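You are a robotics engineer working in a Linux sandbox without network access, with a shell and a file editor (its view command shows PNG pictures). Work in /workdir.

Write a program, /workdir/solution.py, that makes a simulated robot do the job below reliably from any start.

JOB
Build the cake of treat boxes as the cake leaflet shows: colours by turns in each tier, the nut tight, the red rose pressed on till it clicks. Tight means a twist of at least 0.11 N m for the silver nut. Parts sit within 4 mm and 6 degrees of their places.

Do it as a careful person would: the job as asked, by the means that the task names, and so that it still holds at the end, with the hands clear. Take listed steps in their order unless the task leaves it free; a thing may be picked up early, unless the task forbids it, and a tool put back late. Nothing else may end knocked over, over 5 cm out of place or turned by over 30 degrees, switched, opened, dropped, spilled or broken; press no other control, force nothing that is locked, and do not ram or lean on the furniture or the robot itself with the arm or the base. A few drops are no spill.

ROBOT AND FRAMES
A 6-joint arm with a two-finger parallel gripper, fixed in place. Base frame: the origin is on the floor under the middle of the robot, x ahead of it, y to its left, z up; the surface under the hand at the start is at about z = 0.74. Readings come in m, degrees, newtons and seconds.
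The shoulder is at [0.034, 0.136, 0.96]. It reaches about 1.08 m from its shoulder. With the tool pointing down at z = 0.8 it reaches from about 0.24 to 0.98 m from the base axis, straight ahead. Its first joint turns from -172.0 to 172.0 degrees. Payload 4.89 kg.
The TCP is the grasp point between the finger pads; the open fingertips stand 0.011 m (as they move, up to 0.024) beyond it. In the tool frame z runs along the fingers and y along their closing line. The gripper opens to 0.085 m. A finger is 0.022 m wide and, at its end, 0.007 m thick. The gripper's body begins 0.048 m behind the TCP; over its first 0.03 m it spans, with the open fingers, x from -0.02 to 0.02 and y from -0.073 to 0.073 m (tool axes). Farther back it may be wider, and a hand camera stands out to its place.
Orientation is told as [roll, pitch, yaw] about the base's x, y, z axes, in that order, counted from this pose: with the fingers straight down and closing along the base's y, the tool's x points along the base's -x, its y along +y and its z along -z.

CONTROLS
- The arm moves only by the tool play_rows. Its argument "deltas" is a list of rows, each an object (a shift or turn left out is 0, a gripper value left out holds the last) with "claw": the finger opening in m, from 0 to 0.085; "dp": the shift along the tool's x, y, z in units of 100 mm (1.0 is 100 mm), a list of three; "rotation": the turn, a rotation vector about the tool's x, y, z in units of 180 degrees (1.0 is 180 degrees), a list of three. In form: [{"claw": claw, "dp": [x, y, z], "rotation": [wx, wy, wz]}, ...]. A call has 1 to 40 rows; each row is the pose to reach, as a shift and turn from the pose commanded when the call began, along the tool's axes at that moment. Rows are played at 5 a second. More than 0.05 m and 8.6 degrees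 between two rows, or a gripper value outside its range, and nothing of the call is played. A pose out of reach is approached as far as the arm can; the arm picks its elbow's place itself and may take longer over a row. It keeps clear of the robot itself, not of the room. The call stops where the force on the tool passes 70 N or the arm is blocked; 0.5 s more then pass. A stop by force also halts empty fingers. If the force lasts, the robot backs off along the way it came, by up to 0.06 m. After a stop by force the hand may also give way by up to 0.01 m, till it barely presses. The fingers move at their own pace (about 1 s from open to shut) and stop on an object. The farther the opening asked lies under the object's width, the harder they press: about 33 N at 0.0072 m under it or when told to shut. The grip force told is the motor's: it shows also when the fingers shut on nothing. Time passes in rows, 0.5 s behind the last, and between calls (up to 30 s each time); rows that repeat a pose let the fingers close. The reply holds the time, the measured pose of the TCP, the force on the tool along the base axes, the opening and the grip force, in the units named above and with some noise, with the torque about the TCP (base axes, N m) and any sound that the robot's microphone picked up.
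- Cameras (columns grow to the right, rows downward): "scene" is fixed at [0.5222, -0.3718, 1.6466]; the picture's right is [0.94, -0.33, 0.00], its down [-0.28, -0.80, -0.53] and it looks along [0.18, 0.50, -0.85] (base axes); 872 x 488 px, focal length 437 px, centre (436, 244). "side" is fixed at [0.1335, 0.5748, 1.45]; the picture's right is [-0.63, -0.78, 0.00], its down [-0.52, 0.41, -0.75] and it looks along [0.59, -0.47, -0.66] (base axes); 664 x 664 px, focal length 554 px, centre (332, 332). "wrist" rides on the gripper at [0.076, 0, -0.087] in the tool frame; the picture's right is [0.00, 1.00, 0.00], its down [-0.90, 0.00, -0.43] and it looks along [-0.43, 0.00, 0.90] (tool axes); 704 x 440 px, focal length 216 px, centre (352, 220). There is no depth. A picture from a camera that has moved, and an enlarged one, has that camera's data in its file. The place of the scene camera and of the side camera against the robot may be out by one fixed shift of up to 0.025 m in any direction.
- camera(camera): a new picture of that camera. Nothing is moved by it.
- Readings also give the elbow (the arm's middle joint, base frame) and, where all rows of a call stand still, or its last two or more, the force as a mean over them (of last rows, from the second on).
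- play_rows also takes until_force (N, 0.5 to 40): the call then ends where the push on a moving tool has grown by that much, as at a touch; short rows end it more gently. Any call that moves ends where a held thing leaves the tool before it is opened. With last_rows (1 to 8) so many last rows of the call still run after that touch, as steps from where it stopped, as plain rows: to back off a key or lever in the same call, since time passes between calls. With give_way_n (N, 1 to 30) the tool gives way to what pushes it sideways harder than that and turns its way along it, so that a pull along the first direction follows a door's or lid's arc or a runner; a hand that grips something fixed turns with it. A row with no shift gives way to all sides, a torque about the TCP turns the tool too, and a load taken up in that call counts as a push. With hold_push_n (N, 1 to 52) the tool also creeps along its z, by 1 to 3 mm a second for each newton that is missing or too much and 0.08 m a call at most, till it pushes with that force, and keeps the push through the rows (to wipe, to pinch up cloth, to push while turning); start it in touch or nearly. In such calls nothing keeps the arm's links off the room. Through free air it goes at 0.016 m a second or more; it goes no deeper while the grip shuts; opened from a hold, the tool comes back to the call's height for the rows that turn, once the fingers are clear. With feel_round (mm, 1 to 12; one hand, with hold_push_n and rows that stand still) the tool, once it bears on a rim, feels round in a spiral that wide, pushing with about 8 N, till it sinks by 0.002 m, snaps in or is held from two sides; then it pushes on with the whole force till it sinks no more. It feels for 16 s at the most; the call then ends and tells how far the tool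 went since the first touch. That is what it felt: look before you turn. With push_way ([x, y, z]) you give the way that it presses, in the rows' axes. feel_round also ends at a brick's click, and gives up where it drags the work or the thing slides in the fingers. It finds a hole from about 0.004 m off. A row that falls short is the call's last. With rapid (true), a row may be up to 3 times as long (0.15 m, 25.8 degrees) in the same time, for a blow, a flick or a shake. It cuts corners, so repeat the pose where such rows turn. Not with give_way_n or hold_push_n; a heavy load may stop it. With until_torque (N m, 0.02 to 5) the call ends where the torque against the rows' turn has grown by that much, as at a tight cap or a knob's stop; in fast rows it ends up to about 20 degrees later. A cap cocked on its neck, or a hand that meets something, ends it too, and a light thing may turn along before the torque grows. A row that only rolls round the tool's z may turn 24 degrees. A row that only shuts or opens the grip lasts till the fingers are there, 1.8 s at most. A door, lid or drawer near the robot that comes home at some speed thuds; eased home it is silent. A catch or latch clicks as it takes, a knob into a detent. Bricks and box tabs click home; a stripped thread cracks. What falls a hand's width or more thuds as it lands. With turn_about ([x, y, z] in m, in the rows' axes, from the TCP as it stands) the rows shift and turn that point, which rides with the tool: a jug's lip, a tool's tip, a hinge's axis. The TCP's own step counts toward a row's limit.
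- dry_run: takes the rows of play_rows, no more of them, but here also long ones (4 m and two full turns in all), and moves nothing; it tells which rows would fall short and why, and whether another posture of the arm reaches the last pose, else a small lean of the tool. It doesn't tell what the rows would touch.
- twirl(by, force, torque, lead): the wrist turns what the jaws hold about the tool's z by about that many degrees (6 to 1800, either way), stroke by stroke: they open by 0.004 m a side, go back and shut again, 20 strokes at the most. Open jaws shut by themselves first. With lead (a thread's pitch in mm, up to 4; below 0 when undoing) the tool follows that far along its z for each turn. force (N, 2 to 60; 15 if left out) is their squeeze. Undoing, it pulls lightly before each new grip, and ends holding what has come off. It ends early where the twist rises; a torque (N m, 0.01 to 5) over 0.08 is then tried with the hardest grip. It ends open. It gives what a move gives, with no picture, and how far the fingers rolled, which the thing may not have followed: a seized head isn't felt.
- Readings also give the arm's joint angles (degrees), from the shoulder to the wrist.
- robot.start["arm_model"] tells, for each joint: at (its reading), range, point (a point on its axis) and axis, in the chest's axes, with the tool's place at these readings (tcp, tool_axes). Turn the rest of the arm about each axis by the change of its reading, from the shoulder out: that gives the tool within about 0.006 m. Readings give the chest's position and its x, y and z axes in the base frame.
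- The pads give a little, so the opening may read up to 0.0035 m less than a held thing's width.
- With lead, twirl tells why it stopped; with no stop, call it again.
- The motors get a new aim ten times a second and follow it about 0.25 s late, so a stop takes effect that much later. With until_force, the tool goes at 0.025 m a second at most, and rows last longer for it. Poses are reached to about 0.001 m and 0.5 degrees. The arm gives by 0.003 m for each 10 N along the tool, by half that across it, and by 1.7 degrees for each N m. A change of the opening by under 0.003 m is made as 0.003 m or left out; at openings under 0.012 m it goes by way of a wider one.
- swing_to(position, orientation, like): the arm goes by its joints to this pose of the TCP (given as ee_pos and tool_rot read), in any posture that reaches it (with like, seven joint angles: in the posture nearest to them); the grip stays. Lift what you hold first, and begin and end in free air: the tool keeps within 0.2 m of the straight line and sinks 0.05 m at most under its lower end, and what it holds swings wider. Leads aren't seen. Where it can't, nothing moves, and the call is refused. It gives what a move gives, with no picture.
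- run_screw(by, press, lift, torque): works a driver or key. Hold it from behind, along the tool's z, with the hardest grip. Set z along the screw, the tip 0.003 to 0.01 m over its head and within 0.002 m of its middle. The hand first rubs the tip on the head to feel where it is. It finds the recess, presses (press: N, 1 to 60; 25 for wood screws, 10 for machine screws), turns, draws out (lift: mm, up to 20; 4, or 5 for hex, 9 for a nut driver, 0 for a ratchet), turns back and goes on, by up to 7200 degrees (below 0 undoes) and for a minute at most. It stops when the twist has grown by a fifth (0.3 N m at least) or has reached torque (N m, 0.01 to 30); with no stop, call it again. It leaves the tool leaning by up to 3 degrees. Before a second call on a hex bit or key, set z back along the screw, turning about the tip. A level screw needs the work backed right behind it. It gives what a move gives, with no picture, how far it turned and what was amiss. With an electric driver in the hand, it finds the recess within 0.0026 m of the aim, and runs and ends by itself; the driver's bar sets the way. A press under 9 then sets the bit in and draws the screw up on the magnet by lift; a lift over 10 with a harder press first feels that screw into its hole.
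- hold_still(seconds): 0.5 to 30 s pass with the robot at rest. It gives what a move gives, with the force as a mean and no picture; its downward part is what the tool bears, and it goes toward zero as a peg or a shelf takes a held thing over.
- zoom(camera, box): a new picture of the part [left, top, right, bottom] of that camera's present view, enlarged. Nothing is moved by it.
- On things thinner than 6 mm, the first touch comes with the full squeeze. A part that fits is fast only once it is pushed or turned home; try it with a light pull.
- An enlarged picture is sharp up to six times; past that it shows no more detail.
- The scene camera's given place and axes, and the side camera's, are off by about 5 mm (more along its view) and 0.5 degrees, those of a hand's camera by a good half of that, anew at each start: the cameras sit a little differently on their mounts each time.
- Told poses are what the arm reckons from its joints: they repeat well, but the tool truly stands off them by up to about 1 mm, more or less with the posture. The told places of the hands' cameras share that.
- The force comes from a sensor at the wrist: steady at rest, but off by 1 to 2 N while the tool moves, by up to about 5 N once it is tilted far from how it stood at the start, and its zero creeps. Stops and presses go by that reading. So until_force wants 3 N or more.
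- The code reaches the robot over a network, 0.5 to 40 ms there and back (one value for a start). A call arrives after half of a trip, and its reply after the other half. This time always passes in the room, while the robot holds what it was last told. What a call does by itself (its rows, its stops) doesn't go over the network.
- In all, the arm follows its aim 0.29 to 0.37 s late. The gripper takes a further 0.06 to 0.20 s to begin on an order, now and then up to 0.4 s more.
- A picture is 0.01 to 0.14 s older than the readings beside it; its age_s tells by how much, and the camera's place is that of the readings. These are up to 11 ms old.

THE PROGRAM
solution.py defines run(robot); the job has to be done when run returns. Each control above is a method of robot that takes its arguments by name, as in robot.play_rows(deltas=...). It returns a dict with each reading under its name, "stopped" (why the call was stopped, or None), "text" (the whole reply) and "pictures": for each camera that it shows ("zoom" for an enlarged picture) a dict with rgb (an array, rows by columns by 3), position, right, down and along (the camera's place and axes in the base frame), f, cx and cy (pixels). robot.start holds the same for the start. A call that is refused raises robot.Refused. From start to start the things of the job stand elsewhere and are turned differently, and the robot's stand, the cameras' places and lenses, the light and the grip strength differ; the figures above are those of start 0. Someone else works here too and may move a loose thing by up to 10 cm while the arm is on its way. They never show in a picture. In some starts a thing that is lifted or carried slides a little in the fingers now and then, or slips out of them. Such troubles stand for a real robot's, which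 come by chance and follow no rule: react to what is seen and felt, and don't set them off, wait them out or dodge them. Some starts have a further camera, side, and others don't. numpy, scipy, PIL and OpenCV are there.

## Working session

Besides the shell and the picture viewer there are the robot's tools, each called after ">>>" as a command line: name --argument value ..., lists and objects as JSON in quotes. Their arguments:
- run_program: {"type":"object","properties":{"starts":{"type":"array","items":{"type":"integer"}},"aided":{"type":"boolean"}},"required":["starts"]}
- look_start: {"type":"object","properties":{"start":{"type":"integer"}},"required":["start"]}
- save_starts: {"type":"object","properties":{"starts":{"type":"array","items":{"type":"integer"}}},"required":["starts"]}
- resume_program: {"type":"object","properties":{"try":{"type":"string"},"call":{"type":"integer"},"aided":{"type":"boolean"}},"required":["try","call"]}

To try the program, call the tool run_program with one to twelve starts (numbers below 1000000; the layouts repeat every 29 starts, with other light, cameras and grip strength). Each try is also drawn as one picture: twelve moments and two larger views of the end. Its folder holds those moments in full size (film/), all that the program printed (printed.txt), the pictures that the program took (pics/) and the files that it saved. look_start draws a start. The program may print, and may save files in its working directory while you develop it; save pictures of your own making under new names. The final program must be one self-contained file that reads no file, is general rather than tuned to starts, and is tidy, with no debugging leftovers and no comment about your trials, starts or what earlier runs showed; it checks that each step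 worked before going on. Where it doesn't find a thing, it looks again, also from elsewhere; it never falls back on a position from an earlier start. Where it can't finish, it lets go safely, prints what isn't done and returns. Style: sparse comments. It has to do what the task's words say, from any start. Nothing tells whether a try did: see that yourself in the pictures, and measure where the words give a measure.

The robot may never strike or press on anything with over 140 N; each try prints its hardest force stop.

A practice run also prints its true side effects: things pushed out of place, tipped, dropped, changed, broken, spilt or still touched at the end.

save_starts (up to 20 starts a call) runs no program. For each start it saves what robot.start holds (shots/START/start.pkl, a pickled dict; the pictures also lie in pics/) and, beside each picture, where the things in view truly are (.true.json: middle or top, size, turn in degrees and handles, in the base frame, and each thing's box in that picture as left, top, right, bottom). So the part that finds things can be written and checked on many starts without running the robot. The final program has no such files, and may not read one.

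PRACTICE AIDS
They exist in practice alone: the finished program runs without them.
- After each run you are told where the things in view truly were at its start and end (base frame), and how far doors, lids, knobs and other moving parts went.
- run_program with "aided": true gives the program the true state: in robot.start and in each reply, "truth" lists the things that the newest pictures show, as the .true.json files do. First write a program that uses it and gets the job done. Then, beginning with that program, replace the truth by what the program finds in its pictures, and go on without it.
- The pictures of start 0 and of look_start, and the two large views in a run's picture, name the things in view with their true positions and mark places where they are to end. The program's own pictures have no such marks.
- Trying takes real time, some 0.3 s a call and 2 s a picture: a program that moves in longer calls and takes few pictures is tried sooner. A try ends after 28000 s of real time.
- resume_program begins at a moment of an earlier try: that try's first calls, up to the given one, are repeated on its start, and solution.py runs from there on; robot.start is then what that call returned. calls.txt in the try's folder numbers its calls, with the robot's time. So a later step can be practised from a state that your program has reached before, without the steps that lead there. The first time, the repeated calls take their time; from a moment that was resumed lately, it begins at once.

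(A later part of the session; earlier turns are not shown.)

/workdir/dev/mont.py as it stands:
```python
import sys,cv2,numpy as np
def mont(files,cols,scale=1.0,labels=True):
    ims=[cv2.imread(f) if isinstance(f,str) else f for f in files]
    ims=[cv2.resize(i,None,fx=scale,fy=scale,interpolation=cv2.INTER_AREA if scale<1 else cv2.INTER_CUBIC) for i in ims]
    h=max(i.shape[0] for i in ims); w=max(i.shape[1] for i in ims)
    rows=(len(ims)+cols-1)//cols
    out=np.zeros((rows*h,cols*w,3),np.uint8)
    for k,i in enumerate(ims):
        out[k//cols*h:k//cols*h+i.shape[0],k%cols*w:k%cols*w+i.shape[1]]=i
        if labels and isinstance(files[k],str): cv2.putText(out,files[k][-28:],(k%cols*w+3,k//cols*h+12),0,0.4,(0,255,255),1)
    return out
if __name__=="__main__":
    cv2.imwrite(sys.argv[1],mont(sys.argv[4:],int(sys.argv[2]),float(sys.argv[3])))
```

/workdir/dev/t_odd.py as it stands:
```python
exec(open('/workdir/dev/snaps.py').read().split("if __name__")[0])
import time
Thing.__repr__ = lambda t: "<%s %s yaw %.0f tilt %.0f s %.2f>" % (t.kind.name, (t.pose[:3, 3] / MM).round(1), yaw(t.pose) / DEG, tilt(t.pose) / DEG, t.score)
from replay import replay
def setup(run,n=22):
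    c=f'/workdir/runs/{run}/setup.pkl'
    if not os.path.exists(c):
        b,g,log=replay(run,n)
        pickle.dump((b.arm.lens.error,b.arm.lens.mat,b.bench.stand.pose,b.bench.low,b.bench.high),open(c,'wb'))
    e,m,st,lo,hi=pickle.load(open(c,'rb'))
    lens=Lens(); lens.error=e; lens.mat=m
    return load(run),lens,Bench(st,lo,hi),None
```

```bash
cd /workdir && cat dev/p5_build.py
```

```text
# ---------------------------------------------------------------- building

ROOM = 6 * MM  # between each finger and a part that it is to grip
SQUEEZE = 7.5 * MM
TIGHT = 0.17  # N m


def grasp(kind, turn, lean, past=0.0):
    """The tool's pose in the frame of the part that it holds."""
    height = max(kind.grip, kind.ledge + 2 * MM + 11 * MM * abs(np.sin(lean)))
    return frame(height * Z + past * np.sin(lean) * flat(turn), hand(turn, lean)) @ frame(-fingertip(kind.width) * Z)


def backed(T, kind, gap=0.012):
    """The pose from which the fingers go straight in to grip at T."""
    return T @ frame(-(kind.height - kind.grip + gap) * Z)


class Baker:
    def __init__(self, robot):
        self.robot, self.arm = robot, Arm(robot)
        self.bench = None
        self.held = None  # its pose is in the tool frame
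        self.nudges = itertools.cycle(((0, 0), (-0.04, 0.05), (0.02, -0.05), (-0.07, -0.03)))

    # Finding things

    def find_stand(self):
        for x, y in ((0.68, 0.05), (0.58, 0.05), (0.7, 0.3), (0.7, -0.2)):
            self.arm.go(frame([x, y, 1.12], hand()), claw=0.085)
            view = self.arm.look()
            view.lens.mat = mat_colour(view)
            low, high = np.array([0.3, -0.5]), np.array([1.05, 0.6])
            plan = Plan(view, low, high, MAT_HEIGHT + RIM)
            for found in plan.propose(STAND, grid(low, high, 3 * MM), [frame(MAT_HEIGHT * Z)], 1):
                if found.score > 0.35:
                    return found.pose
        raise Trouble("the large plate is not to be seen")

    def view_mat(self, stand):
        views, nudge = [], next(self.nudges)
        for dx, dy in ((-0.13, 0), (-0.13, 0.26), (0.06, 0.26), (0.06, 0), (0.06, -0.26), (-0.13, -0.26)):
            point = stand[:3, 3] + [dx + nudge[0], dy + nudge[1], 0.01]
            self.move(self.arm.vantage(point, 0.36, ahead=8 * DEG), claw=0.085)
            views.append(self.arm.look(point, 0.185))
        return views

    def view_cake(self, stand):
        views = []
        for heading in (-80 * DEG, 80 * DEG):
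            self.move(self.arm.vantage(stand[:3, 3] + 0.06 * Z, 0.26, heading, 15 * DEG, 15 * DEG), claw=0.085)
            views.append(self.arm.look(Thing(STAND, stand).corners, 0.015))
        return views

    def touch_floor(self, stand):
        """The height of the large plate's floor, by a light touch."""
        arm = self.arm
        floor = frame(stand[:3, 3] + [-0.06, 0, FLOOR + fingertip(0.02)], hand())
        arm.go(shifted(floor, 0.15 * Z), claw=0.02)
        arm.go(shifted(floor, 0.02 * Z), shifted(floor, 5 * MM * Z))
        missed = arm.feel(shifted(floor, -6 * MM * Z), step=0.7 * MM, force=3)
        height = arm.pose[2, 3] - fingertip(arm.opening)
        arm.go(shifted(floor, 0.15 * Z))
        if missed:
            raise Trouble("the large plate is not where it was seen")
        return height

    def survey(self):
        stand = self.find_stand()
        views, close = self.view_mat(stand), self.view_cake(stand)
        stand = calibrate(stand, views + close, 5 * MM)
        if agreement(STAND, stand, close)[0] < 0.6:
            raise Trouble("the large plate could not be measured")
        note("seen", stand[:3, 3] / MM)
        stand[2, 3] = self.touch_floor(stand) - FLOOR
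        stand = calibrate(stand, views + close, 0.1 * MM)
        self.bench = Bench(stand, *mat_corners(views, stand))
        self.bench.take_stock(views)
        note("survey", stand[:3, 3] / MM, self.bench.low, self.bench.high, np.array(agreement(STAND, stand, close)), "missing", [(k.name, self.bench.missing(k)) for k in PARTS if self.bench.missing(k)], "odd", [t for t in self.bench.loose if t.score < 0.6 or tilt(t.pose) > 0.05], "doubtful", self.bench.doubtful)

    def check(self, place, views, tolerance):
        """Looks for a part in its place, and lists it as built or, if it is off, as loose."""
        bench, kind = self.bench, place.kind
        felt = bench.built.pop(place, None)
        others, found = list(bench.built.values()), []
        for rise, lean, reach in ((0.3 * MM, 0.3 * DEG, 1.5 * MM), (4 * MM, 8 * DEG, 4 * MM)):
            pose = fit(kind, bench.pose(place), views, rise=rise, lean=lean, reach=reach, others=others)
            found.append(Thing(kind, pose, np.prod(agreement(kind, pose, views, others)) - 0.5 * lean))
        thing = max(found, key=lambda thing: thing.score)
        note("check", round(place.angle / DEG), thing, "misfit %.1f" % (bench.misfit(place, thing.pose) / MM))
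        snap(views[-1], [thing] + others)
        if thing.score > 0.45 and bench.misfit(place, thing.pose) < tolerance:
            bench.built[place] = thing
        elif felt and not kind.orbit:
            bench.built[place] = felt  # it was felt going down the rod
        elif thing.score > 0.45:
            bench.loose.append(thing)
        return place in bench.built

    def spot(self, thing, views, reach, tumbled=False):
        """Measures a loose part afresh, within reach of where it was; tells how well the last view bears it out."""
        bench, kind, middle = self.bench, thing.kind, thing.middle
        margin, known = reach + kind.radius + 0.03, bench.things(thing)
        plans = [Plan(view, middle[:2] - margin, middle[:2] + margin, middle[2]) for view in views[-1 - tumbled:]]
        groups = odd_rests(kind, thing.corners[:, 2].min()) if tumbled else usual_rests(kind, bench.level)
        found = search(kind, plans, grid(middle[:2] - reach, middle[:2] + reach), groups, known, 3 - 2 * tumbled, views, [thing.pose])
        score = min(found[0].score, np.prod(agreement(kind, found[0].pose, views[-1:], known))) if found else 0.0
        note("spot", tumbled, "%.2f" % score, found[:2])
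        if score > 0.3:
            thing.pose, thing.score = found[0].pose, score
        return score

    def locate(self, thing, heading):
        """Looks at a loose part from near by, and around it if it has gone; gives the views that show it."""
        arm, opening = self.arm, thing.kind.width + 2 * ROOM
        for distance, reach in ((0.2, 0.03), (0.3, 0.12), (0.2, 0.03)):
            self.move(arm.vantage(thing.middle, distance, heading, ahead=8 * DEG), claw=opening)
            views = [arm.look(thing.corners, reach + 0.01)]
            score = self.spot(thing, views, reach)
            if reach > 0.1:
                continue
            if score > 0.15 and (score < 0.7 or tilt(thing.pose) > 5 * DEG):
                aside = heading - np.copysign(90 * DEG, wrap(heading - arm.bearing(arm.pose)))
                self.move(arm.vantage(thing.middle, distance, aside, 15 * DEG, 8 * DEG))
                views.append(arm.look(thing.corners, reach + 0.01))
                score = self.spot(thing, views, 0.02, tumbled=True)
            if score > 0.5:
                return views
        return None

    # Moving about

    def move(self, goal, claw=None):
        """Goes to a pose above the loose parts, round or over the cake."""
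        arm, bench = self.arm, self.bench
        if not bench:
            return arm.go(goal, claw=claw)
        points = hand_points(round(max(arm.opening, claw or 0) / MM))
        if self.held:
            points = np.vstack([points, apply(self.held.pose, self.held.kind.surface)])

        def raised(T, height):
            return shifted(T, max(bench.level + height - apply(T, points)[:, 2].min(), 0) * Z)

        def detours(a, b):
            centre = bench.stand.pose[:3, 3] * [1, 1, 0]
            first, last = [np.arctan2(*(T[:3, 3] - centre)[1::-1]) for T in (a, b)]
            poses = arm.path([b], 0.02, a)
            short = wrap(last - first)
            for way in (short, short - np.sign(short) * 2 * np.pi):
                yield [frame(centre + max(0.1, norm(T[:2, 3] - centre[:2])) * flat(first + way * t) + T[2, 3] * Z, T[:3, :3])
                       for T, t in zip(poses, np.linspace(0, 1, len(poses) + 2)[1:])][1::2]

        for height in np.arange(0.07, 0.22, 0.015):
            a, b = raised(arm.pose, height), raised(goal, height)
            for via in ([], *detours(a, b)):
                if all(arm.reaches(T, 0.002, np.pi) and bench.clearance(apply(T, points), enough=0.008) > 0.006
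                       for T in arm.path([a, *via, b], 0.015, a)):
                    return arm.go(a, a, *via, b, goal, claw=claw)
        raise Trouble("there is no clear way for the arm")

    def room_for(self, T, kind, but=None):
        """The open hand's clearance at this pose and on its ways to and from it."""
        poses = [T, shifted(T, 0.02 * Z), backed(T, kind), shifted(backed(T, kind), 0.04 * Z)]
        if not all(self.arm.reaches(pose) for pose in poses + [shifted(T, 0.075 * Z)]):
            return -1.0
        points = hand_points(round((kind.width + 2 * ROOM) / MM))
        return min(self.bench.clearance(apply(pose, points), but) for pose in poses)

    # Picking up

    def choose_grasp(self, thing, goal):
        """A grasp that takes the part to its goal; failing that, one that takes it to a better spot."""
        kind = thing.kind
        if kind.orbit:
            direct = [(a + b, 0, abs(b) / 10) for a in (0, 180) for b in (0, 20, -20, 40, -40)]
        else:
            direct = [(a, 25 * (kind is COLUMN), 0) for a in range(0, 360, 15)]
        others = [(a, lean, abs(lean) / 5) for a in range(0, 360, 15) for lean in (0, 15, 25, 35, -25, -45, -60)]
        ends = [np.eye(4)] + [frame(kind.height * Z, rot(np.pi * X))] * (kind is COLUMN)
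        for choices in (direct, others):
            options = []
            for (turn, lean, cost), past, end in itertools.product(choices, (6 * MM, 0), ends):
                G = grasp(kind, turn * DEG, lean * DEG, past)
                T = thing.pose @ end @ G
                if T[2, 2] < -0.6:
                    options.append((cost + abs(wrap(heading_of(T) - self.arm.bearing(T))) + (past == 0) + 8 * (1 + T[2, 2]), end, G))
            best, lowest = None, np.inf
            for cost, end, G in sorted(options, key=lambda option: option[0]):
                if cost >= lowest:
                    break
                room = self.room_for(thing.pose @ end @ G, kind, thing)
                if choices is direct and kind.orbit and room > 0:
                    room = min(room, self.room_for(goal @ G, kind, thing))
                cost += (0.012 - room) / MM
                if room > 2 * MM and cost < lowest:
                    best, lowest = (end, G), cost
            if best:
                thing.pose = thing.pose @ best[0]
                return best[1], choices is direct
        raise Trouble(f"the {kind.name} cannot be reached")

    def pick(self, thing, goal):
        """Picks the part up; tells whether it is then held as its goal needs."""
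        arm, bench, kind = self.arm, self.bench, thing.kind
        G, _ = self.choose_grasp(thing, goal)
        views = self.locate(thing, heading_of(thing.pose @ G))
        if not views:
            bench.loose.remove(thing)
            return False
        G, direct = self.choose_grasp(thing, goal)
        before = Thing(kind, thing.pose)
        self.move(backed(thing.pose @ G, kind))
        views.append(arm.look(thing.corners, 0.01))
        if self.spot(thing, views, 0.004) < 0.45 or norm(thing.middle - before.middle) > 0.005:
            return False
        if not kind.orbit:
            axis = thing.pose[:3, 2] * np.sign(thing.pose[:3, 2] @ before.pose[:3, 2])
            thing.pose = frame(thing.middle, rot(np.cross(before.pose[:3, 2], axis)) @ before.pose[:3, :3]) @ frame(-kind.middle)
        T = thing.pose @ G
        if not arm.feel(backed(T, kind, 4 * MM), T, T):
            raise Trouble(f"the fingers met something at the {kind.name}")
        arm.grip(kind.width - SQUEEZE)
        note("gripped", direct, arm.opening, arm.force, "lean %.0f" % (np.arccos(-T[2, 2]) / DEG))
        if not self.grips(kind):
            raise Trouble(f"the {kind.name} is not between the fingers")
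        bench.loose.remove(thing)
        pose = inv(arm.pose) @ thing.pose
        self.held = Thing(kind, shifted(pose, -apply(pose, kind.grip * Z)[1] * Y))
        arm.go(shifted(arm.pose, 0.02 * Z), step=0.01)
        self.inspect()
        return direct

    def grips(self, kind):
        return -4.5 * MM < self.arm.opening - kind.width < 3 * MM

    def inspect(self):
        """Measures how the part sits in the fingers, where it may have slid."""
        arm, kind = self.arm, self.held.kind
        view = arm.look(apply(arm.pose, self.held.corners), 0.01)
        others = [thing for thing in self.bench.things() if apart(thing.pose, arm.pose) < 0.15]
        pads = (fingertip(kind.width) - 6 * MM) * Z
        best, highest = None, 0.0
        for pitch, drop in itertools.product((0, 6, -6, 14, -14, 24, -24), (0, 4, 8)):
            guess = shifted(view.tool @ frame(pads, rot(pitch * DEG * Y)) @ frame(-pads) @ self.held.pose, -drop * MM * Z)
            pose = fit(kind, guess, [view], shift=1.5 * MM, rise=1 * MM, lean=2 * DEG, spin=5 * DEG, reach=1.5 * MM,
                       others=others)
            edges, colours = agreement(kind, pose, [view], others)
            if edges > highest + 0.02 and colours > 0.4:
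                best, highest = pose, edges
            if highest > 0.85:
                break
        snap(view, [Thing(kind, pose if best is None else best)])
        if highest < 0.55 or not self.grips(kind):
            raise Trouble(f"the {kind.name} is not in the fingers as it should be")
        change = inv(self.held.pose) @ inv(view.tool) @ best
        note("inspect", change[:3, 3] / MM, rotvec(change[:3, :3]) / DEG, round(highest, 2))
        self.held.pose = inv(view.tool) @ best

    def fetch(self, kind, goal):
        bench = self.bench
        for _ in range(6):
            loose = [thing for thing in bench.loose if thing.kind is kind]
            if not loose:
                loose = [thing for thing in bench.doubtful if thing.kind is kind and not overlap(thing, bench.things())][:1]
                if not loose:
                    break
                bench.doubtful.remove(loose[0])
                bench.loose += loose
            if self.pick(min(loose, key=lambda thing: apart(thing.pose, goal) + tilt(thing.pose) - 0.2 * thing.score), goal):
                return
            if self.held:
                self.set_aside()
        raise Trouble(f"no {kind.name} is to be found")

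    # Setting down

    def carrying(self, pose):
        """The tool's pose that brings the held part to this pose."""
        return pose @ inv(self.held.pose)

    def let_go(self):
        """Opens the fingers and draws them clear; gives the part where it was left."""
        arm, kind = self.arm, self.held.kind
        thing = Thing(kind, arm.pose @ self.held.pose)
        arm.grip(kind.width + 2 * ROOM)
        self.held = None
        arm.go(backed(arm.pose, kind), step=0.015)
        return thing

    def set_aside(self):
        """Stands the held part upright on a free spot of the mat, to be gripped afresh."""
        arm, bench, kind = self.arm, self.bench, self.held.kind
        spots = [frame([*xy, bench.level], rot(turn * DEG * Z))
                 for xy in grid(bench.low + 0.03, bench.high - 0.03, 0.02) for turn in range(0, 360, 30)]

        def cost(spot):
            T = self.carrying(spot)
            return apart(spot, arm.pose) + 0.03 * abs(wrap(heading_of(T) - arm.bearing(T)))

        spots.sort(key=cost)
        for gap, spot in itertools.product((0.03, 0.015), spots):
            body = apply(spot, kind.surface) + MM * Z
            if (bench.on_mat(body, 0.015).all() and arm.reaches(frame(spot[:3, 3] + 0.13 * Z, hand()), 0.04)
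                    and bench.clearance(body, enough=gap) >= gap and self.room_for(self.carrying(spot), kind) > 0.2 * gap):
                break
        else:
            raise Trouble(f"there is no room to put the {kind.name} down")
        note("set aside", Thing(kind, spot))
        self.move(self.carrying(shifted(spot, 0.02 * Z)))
        self.inspect()
        arm.feel(self.carrying(shifted(spot, 4 * MM * Z)))
        arm.feel(self.carrying(shifted(spot, -1 * MM * Z)), step=1 * MM)
        bench.loose.append(self.let_go())

    def aim(self):
        """Measures the held part and the cake; gives the shift at which the cake is seen from here."""
        bench = self.bench
        self.inspect()
        view = self.arm.look(bench.stand.corners)
        others = [*bench.built.values(), Thing(self.held.kind, view.tool @ self.held.pose)]
        pose = fit(STAND, bench.stand.pose, [view], shift=1 * MM, rise=0.001 * MM, lean=1e-6, reach=1 * MM, others=others)
        edges = agreement(STAND, pose, [view], others)[0]
        note("stand", (pose - bench.stand.pose)[:2, 3] / MM, round(edges, 2))
        return (pose - bench.stand.pose)[:3, 3] * (edges > 0.6)

    def set_box(self, place):
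        arm, bench, kind = self.arm, self.bench, place.kind

        def at(rise, out=0.0):
            return self.carrying(bench.pose(place, rise, out))

        self.fetch(kind, bench.pose(place, out=4 * MM))
        for _ in range(3):
            self.move(at(kind.height + 0.012, 4 * MM))
            self.inspect()
            arm.go(at(kind.ledge + 4 * MM, 4 * MM), step=0.015)
            if arm.feel(at(9 * MM, 4 * MM), at(9 * MM), at(9 * MM)):
                arm.feel(at(-0.3 * MM), step=1.5 * MM)
            self.inspect()
            note("down %.1f" % (bench.misfit(place, arm.pose @ self.held.pose) / MM), arm.force)
            if bench.misfit(place, arm.pose @ self.held.pose) < 2 * MM:
                thing = self.let_go()
                if self.check(place, [arm.look(thing.corners, 0.01)], 2.2 * MM):
                    return
                break
        raise Trouble(f"the {kind.name} does not sit in its place")

    def thread(self, place):
        """Brings a part down over the rod till it rests."""
        arm, bench, kind = self.arm, self.bench, place.kind
        self.fetch(kind, bench.pose(place))
        heading, shift = arm.bearing(bench.stand.pose @ frame(R=DOWN)), np.zeros(3)

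        def at(height):
            pose = shifted(bench.pose(place, height - place.height), shift)
            return self.carrying(pose @ frame(R=rot((heading - heading_of(self.carrying(pose))) * Z)))

        def height():
            return (arm.pose @ self.held.pose)[2, 3] - bench.level

        for _ in range(3):
            self.move(at(ROD_TOP + 0.012))
            shift = 0.5 * self.aim()
            arm.go(at(ROD_TOP + 3 * MM), step=0.01)
            if not arm.feel(at(ROD_TOP - 4 * MM), step=1 * MM, force=8):
                note("blocked", height() / MM, arm.force)
                shift = self.feel_for_rod(at(ROD_TOP + 1 * MM))
            if shift is None:
                shift = np.zeros(3)
                continue
            arm.feel(at(place.height + 3 * MM), step=(3 if kind in (COLUMN, PLATE) else 1) * MM, force=10)
            arm.feel(at(place.height - 4 * MM), step=0.8 * MM, force=6)
            note("rests at", height() / MM, arm.force)
            if height() < place.height + 2.5 * MM:
                return
        raise Trouble(f"the {kind.name} does not go down the rod")

    def feel_for_rod(self, above):
        """Tries spots round the aim till the held part slips over the rod; gives its offset there."""
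        arm = self.arm
        for radius, count in ((0.9 * MM, 6), (1.8 * MM, 12)):
            for angle in np.arange(count) * 2 * np.pi / count:
                T = shifted(above, radius * flat(angle))
                arm.go(shifted(arm.pose, (above - arm.pose)[2, 3] * Z), T)
                if arm.feel(shifted(T, -5 * MM * Z), step=1 * MM, force=6):
                    note("found rod", radius, angle / DEG)
                    return (arm.pose @ self.held.pose - self.bench.stand.pose)[:3, 3] * [1, 1, 0]
        return None

    def set_on_rod(self, place):
        self.thread(place)
        self.bench.built[place] = self.let_go()

    # The steps of the leaflet

    def fill(self, places):
        for place in places:
            if place not in self.bench.built:
                (self.set_box if place.kind.orbit else self.set_on_rod)(place)
        views = self.view_cake(self.bench.stand.pose)
        if not all([self.check(place, views, 3.2 * MM) for place in places]):
            raise Trouble("a part is not in its place")

    def tighten(self):
        arm, bench = self.arm, self.bench
        nut = bench.built[NUT_PLACE]
        G = grasp(NUT, arm.bearing(bench.stand.pose @ frame(R=DOWN)), 0)
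        T = bench.pose(NUT_PLACE, nut.pose[2, 3] - bench.level - NUT_PLACE.height) @ G
        self.move(backed(T, NUT, 0.025), claw=NUT.width + 2 * ROOM)
        if not arm.feel(backed(T, NUT, 4 * MM), T, T):
            raise Trouble("the fingers met something at the nut")
        for _ in range(8):
            stopped = arm.read(self.robot.twirl(by=900, force=15, lead=1.0, torque=TIGHT))
            note("twirl", stopped, arm.pose[:3, 3] / MM)
            T = shifted(T, (max(arm.pose[2, 3], bench.level + NUT_SEAT + G[2, 3]) - T[2, 3]) * Z)
            arm.go(T)
            if stopped:
                arm.grip(0)
                turned = T @ frame(R=rot(8 * DEG * Z))
                rows = [T @ frame(R=rot(a * DEG * Z)) for a in np.arange(0.5, 12, 0.5)]
                tight = self.grips(NUT) and arm.play(rows, until_torque=0.14)
                note("tight", tight, arm.opening, rotvec((inv(T) @ arm.pose)[:3, :3]) / DEG)
                arm.grip(NUT.width + 2 * ROOM)
                if tight:
                    break
                arm.go(T)
        else:
            raise Trouble("the nut does not get tight")
        arm.go(backed(T, NUT, 0.025), step=0.015)
        views = self.view_cake(bench.stand.pose)
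        others = bench.things(nut)
        nut.pose = fit(NUT, bench.pose(Place(NUT, NUT_SEAT)), views, shift=1 * MM, lean=1 * DEG, others=others)
        note("nut", nut, np.array(agreement(NUT, nut.pose, views, others)))
        if nut.pose[2, 3] > bench.level + NUT_SEAT + 2 * MM:
            raise Trouble("the nut is not down on the small plate")

    def press_rose(self):
        arm = self.arm
        self.thread(ROSE_PLACE)
        rest = arm.pose
        for force in (20, 28, 36):
            arm.feel(shifted(rest, -force * 0.6 * MM * Z), step=0.8 * MM, force=force)
            note("pressed", force, arm.heard, (arm.pose - rest)[:3, 3] / MM, arm.force)
            if "snap" in arm.heard or "click" in arm.heard:
                self.bench.built[ROSE_PLACE] = self.let_go()
                return
        raise Trouble("the rose does not click")

    def recover(self, places):
        """Gets the hand free and takes stock anew."""
        arm, bench = self.arm, self.bench
        arm.read(self.robot.hold_still(seconds=1.0))
        if self.held and self.grips(self.held.kind):
            try:
                self.set_aside()
            except Trouble:
                if self.held and self.grips(self.held.kind):
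                    raise
        self.held = None
        arm.grip(min(arm.opening + 0.015, 0.085))
        arm.go(arm.pose @ frame(-0.03 * Z), step=0.015)
        if bench:
            close = self.view_cake(bench.stand.pose)
            views = self.view_mat(bench.stand.pose)
            bench.loose = []
            for place in places:
                self.check(place, close, 3.2 * MM * (place.kind is not ROSE))
            bench.take_stock(views, dropped=True)
            note("stock", "missing", [(k.name, self.bench.missing(k)) for k in PARTS if self.bench.missing(k)], "odd", [t for t in self.bench.loose if t.score < 0.6 or tilt(t.pose) > 0.05], "doubtful", self.bench.doubtful)

    def insist(self, step, places=()):
        for attempt in range(4 + len(places) // 2):
            try:
                if attempt:
                    self.recover(places)
                step()
                return True
            except (Trouble, self.robot.Refused) as trouble:
                print(f"Trying again: {trouble}.")
        return False

    def withdraw(self):
        if self.held and self.grips(self.held.kind):
            self.set_aside()
        if self.bench:
            self.move(frame(self.bench.stand.pose[:3, 3] + [-0.2, 0, 0.3], hand()), claw=0.085)

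    def build(self):
        steps = [("finding the parts", self.survey, [])]
        for name, places in (("the column", [COLUMN_PLACE]), ("the large boxes", LOWER_TIER), ("the small plate", [PLATE_PLACE]),
                             ("the small boxes", UPPER_TIER), ("the nut", [NUT_PLACE])):
            steps.append((name, functools.partial(self.fill, places), places))
        steps += [("tightening the nut", self.tighten, []), ("the rose", self.press_rose, [ROSE_PLACE])]
        while steps and self.insist(*steps[0][1:]):
            steps.pop(0)
        try:
            self.withdraw()
        except (Trouble, self.robot.Refused) as trouble:
            print(f"The hand could not be withdrawn: {trouble}.")
        print("Not done: " + ", ".join(step[0] for step in steps) + "." if steps else "The cake is built.")


def run(robot):
    Baker(robot).build()
```

```bash
cd /workdir && ls runs/014_start6 runs/014_start6/film | head -40; cat dev/sum.py dev/snaps.py dev/replay.py dev/extract.py dev/t_hand.py; ls /tmp/cases.pkl
```

```text
runs/014_start6:
calls.txt
events.pkl
film
film.png
log.pkl
out.txt
pics
printed.txt
setup.pkl
snaps.pkl
solution.py

runs/014_start6/film:
00_0s.png
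01_23s.png
02_95s.png
03_126s.png
04_161s.png
05_201s.png
06_280s.png
07_349s.png
08_459s.png
09_566s.png
10_821s.png
11_982s.png
import sys,re,glob
for d in sorted(glob.glob(f'/workdir/runs/{sys.argv[1]}*'),key=lambda s:int(s.split('start')[-1])):
    print('==',d.split('/')[-1]); W=int(sys.argv[2]) if len(sys.argv)>2 else 200
    rests=[]
    for l in open(d+'/out.txt'):
        l=l.rstrip()
        if ' spot ' in l:
            m=re.search(r'spot (\w+) (-?[\d.]+)',l)
            if m[1]=='False' and float(m[2])>=0.7: continue
            l=l[:l.find('>')+1]
        if 'gripped True' in l or ' seen ' in l or 'twirl None' in l or 'twist at the wrist rose' in l or 'STOPPED play_rows stopped in row' in l and 'torque grew' in l or 'SOUND snap' in l: continue
        if ' inspect ' in l:
            v=[float(x) for x in re.findall(r'-?\d+\.\d*',l.split('inspect')[1])]
            if max(map(abs,v[:3]))<2.5 and max(map(abs,v[3:6]))<4 and v[6]>0.72: continue
        if ' down ' in l and 'Trying' not in l and float(l.split('down ')[1].split()[0])<2: continue
        if ' check ' in l:
            s=float(re.search(r' s (-?[\d.]+)>',l)[1]); mf=float(l.split('misfit')[1])
            if (s>0.55 and mf<2) or s<0.12: continue
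        if ' stand ' in l and 'Trying' not in l:
            v=[float(x) for x in re.findall(r'-?\d+\.\d*',l.split('stand')[1])]
            if max(map(abs,v[:2]))<1: continue
        if 'rests at' in l: rests.append(round(float(l.split('rests at ')[1].split()[0]),1)); continue
        if 'doubtful' in l: l=l[:l.index('doubtful')]
        if ' tight ' in l and 'torque grew' in l: continue
        print(l[:W])
    print('rests',rests)
exec(open('/workdir/dev/lib.py').read())
KINDS={k.name:k for k in (STAND,)+PARTS}
def viewat(log,i,lens):
    w=[r['width'] for n,k,r in log[:i+1] if 'width' in r][-1]
    p=list(log[i][2]['pictures'].values())[0]
    return View(p,w,lens),p
if __name__=='__main__':
    run=sys.argv[1]; log=load(run); snaps=pickle.load(open(f'/workdir/runs/{run}/snaps.pkl','rb'))
    ims=[]
    for i in map(int,sys.argv[2].split(',')):
        lens=Lens(); S=[s for s in snaps if s[0]==i]
        if S: lens.error=S[0][1]
        v,p=viewat(log,i,lens)
        im=draw(v,p['rgb'],[Thing(KINDS[n],T) for n,T in S[-1][2]] if S else [])
        cv2.putText(im,str(i),(5,20),0,0.7,(0,255,255),2); ims.append(im)
    cv2.imwrite('/workdir/pics/m.png',mont(ims,int(sys.argv[3]),float(sys.argv[4])))
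"""Replays a logged try offline with its own program (or another); gives the Baker at call n."""
import sys; sys.path.insert(0,'/workdir/dev')
from util import *
class Stop(BaseException): pass
def replay(run, n, src=None, quiet=True):
    log = load(run)
    code = open(src or f'/workdir/runs/{run}/solution.py').read()
    code = code[:code.index('\nimport pickle as _pickle')]
    g = {'__name__': 'replayed'}; exec(compile(code, 'sol', 'exec'), g)
    np.set_printoptions(precision=2, suppress=True, linewidth=200)
    g['Thing'].__repr__ = lambda t: "<%s %s yaw %.0f tilt %.0f s %.2f>" % (t.kind.name, (t.pose[:3, 3]*1000).round(1), np.degrees(g['yaw'](t.pose)), np.degrees(g['tilt'](t.pose)), t.score)
    class R:
        start = log[0][2]; Refused = RuntimeError; i = 0
        def __getattr__(s, name):
            def call(**kw):
                if s.i >= n or s.i + 1 >= len(log): raise Stop()
                s.i += 1
                assert log[s.i][0] == name, (s.i, log[s.i][0], name)
                return log[s.i][2]
            return call
    r = R()
    g['note'] = (lambda *a: None) if quiet else (lambda *a: print('[%d]' % r.i, *a)); g['snap'] = lambda *a: None
    b = g['Baker'](r)
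    try: b.build()
    except Stop: pass
    return b, g, log
def state(b, log):
    T = lambda t: (t.kind.name, t.pose.tolist(), float(t.score))
    s = log[0][2]
    return dict(start={k: s[k] for k in ('arm_model', 'chest position', 'ee_pos', 'tool_rot', 'width', 'contact_force')}, f=float(s['pictures']['wrist']['f']), shape=s['pictures']['wrist']['rgb'].shape,
                error=b.arm.lens.error.tolist(), mat=b.arm.lens.mat.tolist(), bias=np.median(b.arm.biases[-15:], 0).tolist(),
                stand=b.bench.stand.pose.tolist(), low=b.bench.low.tolist(), high=b.bench.high.tolist(),
                built=[T(t) for t in b.bench.built], loose=[T(t) for t in b.bench.loose], held=T(b.held) if b.held else None)
if __name__ == '__main__':
    b, g, log = replay(sys.argv[1], int(sys.argv[2]))
    open(sys.argv[3], 'w').write('\n\nRESUME = ' + repr(state(b, log)) + '''

def restore(robot):
    S, now = RESUME, robot.start
    robot.start = dict(S["start"], pictures={"wrist": {"f": S["f"], "rgb": np.zeros(S["shape"], np.uint8)}})
    b = Baker(robot)
    b.arm.lens.error, b.arm.lens.mat, b.arm.biases = np.array(S["error"]), np.array(S["mat"], np.float32), [np.array(S["bias"])] * 9
    b.arm.read(now)
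    b.bench = Bench(np.array(S["stand"]), np.array(S["low"]), np.array(S["high"]))
    T = lambda t: Thing({k.name: k for k in PARTS}[t[0]], np.array(t[1]), t[2])
    b.bench.built, b.bench.loose, b.held = [T(t) for t in S["built"]], [T(t) for t in S["loose"]], S["held"] and T(S["held"])
    return b
''')
import sys; sys.path.insert(0,'/workdir/dev')
from util import *
import replay as RP, io, contextlib
def extract(run):
    log = load(run)
    code = open(f'/workdir/runs/{run}/solution.py').read()
    code = code[:code.index('\nimport pickle as _pickle')]
    g = {'__name__': 'replayed'}; exec(compile(code, 'sol', 'exec'), g)
    class R:
        start = log[0][2]; Refused = RuntimeError; i = 0
        def __getattr__(s, name):
            def call(**kw):
                if s.i + 1 >= len(log): raise RP.Stop()
                s.i += 1
                assert log[s.i][0] == name, (s.i, log[s.i][0], name)
                return log[s.i][2]
            return call
    r = R(); g['note'] = lambda *a: None; g['snap'] = lambda *a: None
    B = g['Baker']; ev = []
    T=lambda ts:[(t.kind.name,t.pose.copy()) for t in ts]
    i0,l0,c0,p0=B.inspect,B.let_go,B.check,B.pick
    def inspect(s):
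        before=s.held.pose.copy(); things=T(s.bench.things()); i=r.i+1
        try: i0(s)
        finally: ev.append(('inspect',i,s.held.kind.name,before,s.held.pose.copy(),s.arm.pose.copy(),things))
    def let_go(s):
        ev.append(('let_go',r.i,s.held.kind.name,s.arm.pose.copy(),s.held.pose.copy())); return l0(s)
    def check(s,place,views,tol):
        n=len(s.bench.loose); ok=c0(s,place,views,tol)
        t=s.bench.built.get(place) or (s.bench.loose[-1] if len(s.bench.loose)>n else None)
        ev.append(('check',r.i,place.kind.name,place.angle,len(views),None if t is None else t.pose.copy(),s.bench.pose(place))); return ok
    def pick(s,*a):
        ev.append(('pick',r.i)); return p0(s,*a)
    B.inspect,B.let_go,B.check,B.pick=inspect,let_go,check,pick
    b=B(r)
    try: b.build()
    except RP.Stop: pass
    pickle.dump(ev,open(f'/workdir/runs/{run}/events.pkl','wb'))
    pickle.dump((b.arm.lens.error,b.arm.lens.mat,b.bench.stand.pose,b.bench.low,b.bench.high),open(f'/workdir/runs/{run}/setup.pkl','wb'))
for run in sys.argv[1:]:
    try: extract(run); print(run,'ok')
    except Exception as e: print(run,'fail',repr(e)[:100])
exec(open('/workdir/dev/t_odd.py').read())
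RUNS='014_start4 014_start5 014_start6 014_start7 013_start2 014_start11 014_start14 014_start15 013_start3 014_start13'.split()
def cases():
    c='/tmp/cases.pkl'
    if os.path.exists(c): return pickle.load(open(c,'rb'))
    out=[]
    for run in RUNS:
        log,lens,bench,_=setup(run); ev=pickle.load(open(f'/workdir/runs/{run}/events.pkl','rb'))
        cur=[]
        for k,e in enumerate(ev):
            if e[0]=='pick': cur=[]
            if e[0]=='inspect': cur.append(e)
            if e[0]=='let_go':
                nxt=ev[k+1] if k+1<len(ev) else ('x',)
                true=inv(e[3])@nxt[5] if nxt[0]=='check' and nxt[4]==1 and nxt[5] is not None else None
                pics_=[]
                for x in cur:
                    w=[r['width'] for n,kk,r in log[:x[1]+1] if 'width' in r][-1]
                    pics_.append((x[1],list(log[x[1]][2]['pictures'].values())[0],w,x[6],x[4]))
                out.append(dict(run=run,kind=e[2],P0=cur[0][3],pics=pics_,true=true,err=lens.error,mat=lens.mat))
    pickle.dump(out,open(c,'wb')); return out
def diff(A,B,kind):
    D=inv(B)@A; ref=np.array([0,0,0.0])
    return np.r_[D[:3,3]/MM,rotvec(D[:3,:3])/DEG]
if __name__=='__main__':
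    C=cases(); print(len(C))
    for small in (0,1):
      for tipside in (0,1):
        rows=[];rows2=[]
        for c in C:
            k=KINDS[c['kind']]
            if c['true'] is None or not k.orbit or (k.height<0.05)!=small or (c['P0'][0,0]<0)!=tipside: continue
            rows.append(diff(c['P0'],c['true'],k)); rows2.append(diff(c['pics'][-1][4],c['true'],k))
        for r in (rows,rows2):
            r=np.array(r); print('small',small,'tipside',tipside,len(r),'med',np.median(r,0),'p80',np.percentile(abs(r),80,axis=0),'max',abs(r).max(0))
/tmp/cases.pkl
```

```bash
cd /workdir && cut -c1-170 runs/014_start6/out.txt | tail -75
```

```text
[317 584s] check 30 <small green box [881.9  99.5 819.4] yaw 30 tilt 1 s 0.74> misfit 2.3
[317 584s] check 90 <small cream box [847.9 118.7 819.4] yaw 89 tilt 0 s 0.76> misfit 2.1
[317 584s] check 150 <small green box [813.7 100.4 821.3] yaw 149 tilt 0 s 0.03> misfit 1.7
[317 584s] check 210 <small cream box [813.5  58.  821.2] yaw -153 tilt 0 s 0.03> misfit 3.3
[317 584s] check 270 <small green box [847.7  39.4 821.2] yaw -89 tilt 0 s 0.01> misfit 0.8
[317 584s] check 330 <small cream box [882.1  60.6 821.3] yaw -30 tilt 0 s 0.04> misfit 1.0
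[317 584s] stock missing [] odd [] doubtful [<silver nut [880.5  10.1 749.2] yaw 1 tilt 0 s 0.25>, <silver nut [845.7   5.6 749.2] yaw 1 tilt 0 s 0.24>, <silver nut [804.
[319 597s] spot False 1.01 [<small green box [ 701.4 -140.1  749.2] yaw -149 tilt 0 s 1.01>]
[321 600s] spot False 0.93 [<small green box [ 701.3 -140.1  748.9] yaw -149 tilt 0 s 0.96>]
[323 604s] gripped True 0.0143 [1.1 0.8 0.1] lean 0
[325 606s] inspect [-0.25 -0.65 -0.37] [-0.13  0.14 -0.23] 0.93
[327 610s] inspect [-0.14 -0.06 -0.2 ] [-0.16  0.01 -0.01] 0.82
[331 616s] inspect [ 0.02 -0.   -0.  ] [-0.02 -0.    0.07] 0.82
[331 616s] down 1.1 [ 0.8  1.2 -0.1]
[334 619s] check 150 <small green box [812.7  99.3 821.1] yaw 150 tilt 0 s 0.95> misfit 1.0
[336 624s] spot False 1.01 [<small cream box [ 781.9 -172.3  749.2] yaw 171 tilt 0 s 1.01>]
[338 626s] spot False 0.82 [<small cream box [ 781.8 -172.3  748.9] yaw 171 tilt 0 s 0.90>]
[340 631s] gripped True 0.0143 [ 0.8  0.9 -0.6] lean 0
[342 632s] inspect [-0.18 -0.71 -0.36] [-0.32  0.01 -0.06] 0.89
[344 635s] inspect [-0.09 -0.03 -0.15] [-0.   -0.   -0.01] 0.93
[348 641s] inspect [0.12 0.11 0.01] [ 0.17 -0.19 -0.08] 0.9
[348 641s] down 1.0 [ 0.9  0.4 -0.5]
[351 644s] check 210 <small cream box [813.3  59.  821.1] yaw -150 tilt 0 s 0.88> misfit 0.9
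[353 647s] spot False 1.01 [<small green box [ 863.  -250.9  748.8] yaw -125 tilt 0 s 1.01>]
[355 649s] spot False 0.96 [<small green box [ 862.9 -250.9  748.7] yaw -125 tilt 0 s 0.98>]
[357 654s] gripped True 0.0143 [ 0.9  0.8 -0.2] lean 0
[359 656s] inspect [-0.18 -0.59 -0.2 ] [-0.09  0.12 -0.11] 0.92
[361 659s] inspect [ 0.32 -0.03  0.56] [-0.12 -0.99 -3.7 ] 0.91
[365 665s] inspect [ 0.14 -0.03  0.2 ] [-0.02 -0.05 -0.07] 0.91
[365 665s] down 0.3 [ 0.4  1.3 -0.7]
[368 668s] check 270 <small green box [847.6  38.5 821.1] yaw -90 tilt 0 s 0.96> misfit 1.7
[370 672s] spot False 1.02 [<small cream box [ 750.7 -261.2  749.1] yaw -2 tilt 0 s 1.02>]
[372 674s] spot False 0.84 [<small cream box [ 750.6 -261.3  749. ] yaw -2 tilt 0 s 0.91>]
[374 679s] gripped True 0.0143 [ 1.2  0.7 -0.5] lean 0
[376 680s] inspect [0.06 0.64 0.02] [ 0.17 -0.32  0.38] 0.88
[378 685s] inspect [ 0.01 -0.    0.02] [ 0.01 -0.05 -0.04] 0.89
[382 691s] inspect [ 0.79  0.21 -3.92] [-0.3  -0.54 -0.16] 0.88
[382 691s] down 4.9 [1.  0.8 0.6]
[384 693s] inspect [ 2.14 -0.14 -3.79] [ 0.09 -7.12  0.53] 0.85
[388 699s] inspect [0.38 0.32 0.02] [-0.05  0.03  0.9 ] 0.93
[388 699s] down 0.6 [ 1.1  0.5 -0.3]
[391 702s] check 330 <small cream box [880.3  59.7 821.1] yaw -32 tilt 0 s 1.01> misfit 2.1
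[395 712s] check 30 <small green box [881.8  99.5 819.8] yaw 30 tilt 0 s 0.86> misfit 1.7
[395 712s] check 90 <small cream box [848.1 118.6 819.8] yaw 89 tilt 1 s 0.81> misfit 1.8
[395 712s] check 150 <small green box [813.3  98.5 819.7] yaw 150 tilt 0 s 0.82> misfit 1.8
[395 712s] check 210 <small cream box [814.7  59.4 819.5] yaw -150 tilt 1 s 0.88> misfit 2.2
[395 712s] check 270 <small green box [848.   39.6 820.2] yaw -90 tilt 0 s 0.74> misfit 1.3
[395 712s] check 330 <small cream box [881.4  59.2 819.6] yaw -32 tilt 1 s 0.87> misfit 2.2
[397 718s] spot False 1.01 [<silver nut [649.7  65.  749.2] yaw -1 tilt 0 s 1.01>]
[399 720s] spot False 0.94 [<silver nut [649.6  65.  748.9] yaw -1 tilt 0 s 0.96>]
[401 724s] gripped True 0.0235 [0.5 0.8 0.2] lean 0
[403 726s] inspect [-0.45  0.49 -0.3 ] [-0.13 -0.21 -0.51] 0.93
[405 729s] inspect [ 0.08 -0.05 -0.11] [-0.26 -0.05 -0.09] 0.88
[406 729s] stand [-0.35  0.32] 0.93
[410 737s] rests at 124.49263927486453 [-1.4  1.6  0.1]
[416 750s] check 0 <silver nut [847.5  80.2 872.8] yaw 0 tilt 1 s 0.76> misfit 1.8
[419 821s] twirl None [848.09  79.82 898.21]
[421 887s] twirl None [847.79  79.72 895.81]
[423 925s] STOPPED twirl the twist at the wrist rose to the torque asked for [0.8467, 0.0804, 0.8957] 0.0354
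[423 925s] twirl the twist at the wrist rose to the torque asked for [846.69  79.72 895.11]
[426 929s] STOPPED play_rows stopped in row 4: the torque grew by the amount asked; the commanded pose is now the measured one [0.8468, 0.0805, 0.8956] 0.0235
[426 929s] tight stopped in row 4: the torque grew by the amount asked; the commanded pose is now the measured one 0.0235 [0.17 0.06 0.57]
[432 943s] nut <silver nut [847.1  80.1 866.8] yaw -0 tilt 0 s 0.76> [0.86 1.02]
[434 948s] spot False 0.96 [<red rose [694.2  14.2 748.5] yaw 5 tilt 2 s 0.96>]
[436 950s] spot False 0.88 [<red rose [694.   13.9 748.4] yaw 7 tilt 2 s 0.92>]
[438 955s] gripped True 0.0299 [ 1.1  0.1 -0.3] lean 2
[440 957s] inspect [ 0.42  0.77 -0.08] [-0.15 -1.25  0.13] 0.93
[442 960s] inspect [ 1.74 -0.69  0.52] [-0.13  0.17 -0.22] 0.92
[443 960s] stand [-0.57  0.35] 0.88
[447 967s] rests at 136.595492598104 [ 1.8  1.  -1.1]
[448 971s] pressed 20  [-0.2  0.2 -4.2] [ 2.6  1.  11.6]
[449 975s] SOUND snap
[449 975s] pressed 28 snap [ 0.8  0.1 -6.5] [-1.4  1.6 29.4]
The cake is built.
[452 982s] end, cpu 93
```

View /workdir/runs/014_start6/film.png

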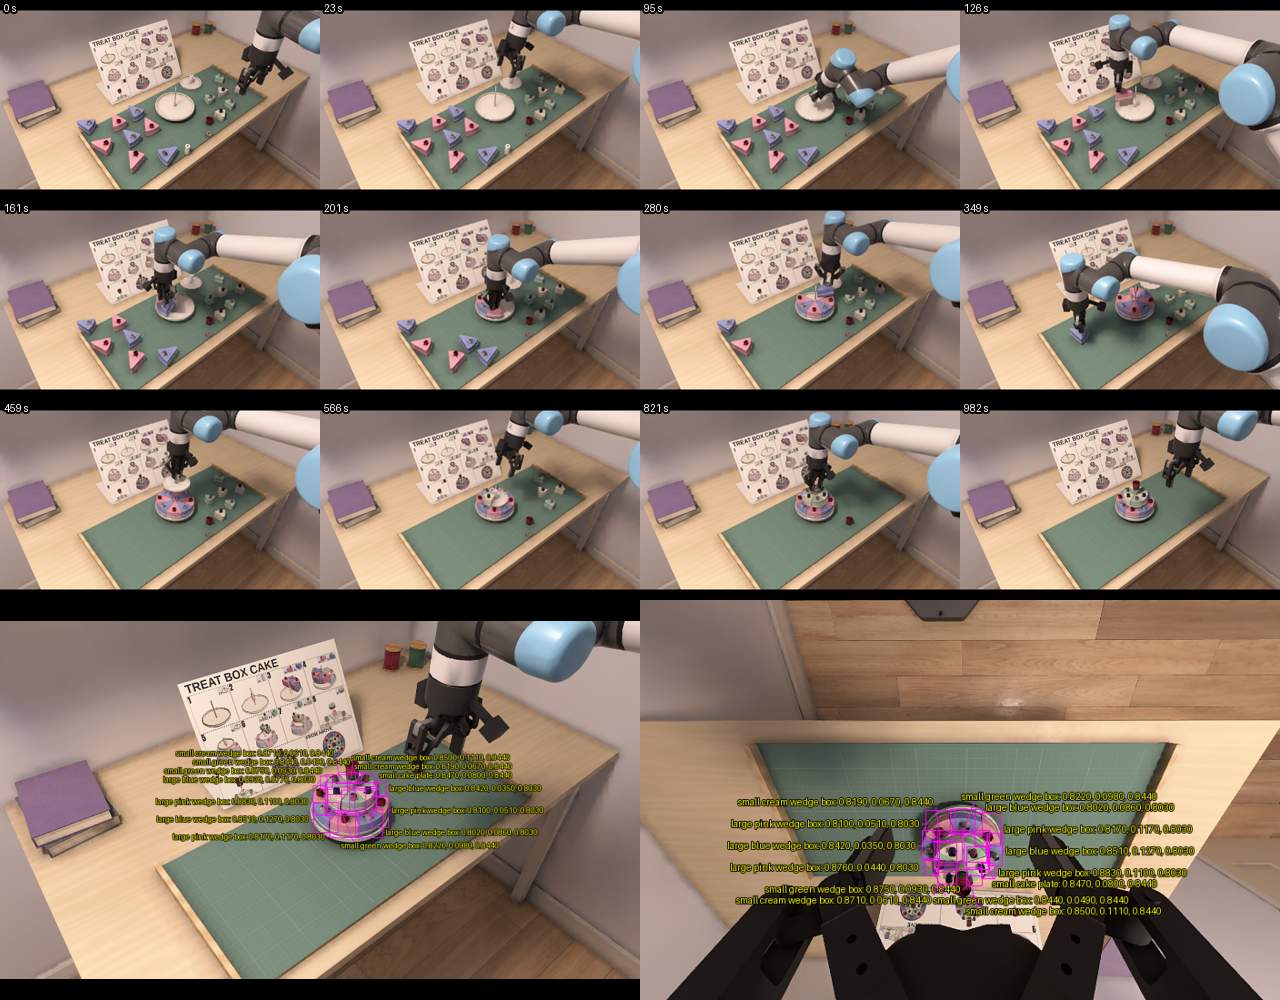

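```bash
cd /workdir && cat dev/t_odd.py dev/lib.py dev/util.py | head -120; ls pics | head -50
```

```text
exec(open('/workdir/dev/snaps.py').read().split("if __name__")[0])
import time
Thing.__repr__ = lambda t: "<%s %s yaw %.0f tilt %.0f s %.2f>" % (t.kind.name, (t.pose[:3, 3] / MM).round(1), yaw(t.pose) / DEG, tilt(t.pose) / DEG, t.score)
from replay import replay
def setup(run,n=22):
    c=f'/workdir/runs/{run}/setup.pkl'
    if not os.path.exists(c):
        b,g,log=replay(run,n)
        pickle.dump((b.arm.lens.error,b.arm.lens.mat,b.bench.stand.pose,b.bench.low,b.bench.high),open(c,'wb'))
    e,m,st,lo,hi=pickle.load(open(c,'rb'))
    lens=Lens(); lens.error=e; lens.mat=m
    return load(run),lens,Bench(st,lo,hi),None
import sys; sys.path.insert(0,'/workdir/dev')
from util import *
for _f in ('p1_geom','p2_vis','p3_arm','p4_bench','p5_build'):
    exec(compile(open(f'/workdir/dev/{_f}.py').read(), _f, 'exec'))
np.set_printoptions(precision=2, suppress=True, linewidth=200)
def draw(view, rgb, things, scale=1, others=True, col=(0,255,0)):
    im = cv2.resize(np.ascontiguousarray(rgb[..., ::-1]), None, fx=scale, fy=scale, interpolation=cv2.INTER_CUBIC)
    for t in things:
        pts, w, uv, n = seen_edges(t.kind, t.pose, view, [o for o in things if o is not t] if others else ())
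        for (u, v) in (uv + 0.5) * scale - 0.5:
            cv2.circle(im, (int(u*16), int(v*16)), 10, col, -1, cv2.LINE_AA, 4)
    return im
import pickle, json, glob, sys, os, cv2, numpy as np
sys.path.insert(0, '/workdir/dev')
from mont import mont
def load(run):
    log = pickle.load(open(f'/workdir/runs/{run}/log.pkl','rb'))
    for name, kw, r in log:
        for k, v in r.get('pictures', {}).items():
            v['rgb'] = cv2.imdecode(v['rgb'], cv2.IMREAD_UNCHANGED)
    return log
def pics(log):
    out = []; width = log[0][2]['width']
    for name, kw, r in log[1:]:
        if 'width' in r: width = r['width']
        for k, v in r.get('pictures', {}).items():
            out.append((v, width))
    return out
def bgr(p): return np.ascontiguousarray(p['rgb'][..., ::-1])
a.png
b.png
m.png
m2.png
m_scene.png
m_side.png
m_wrist.png
```

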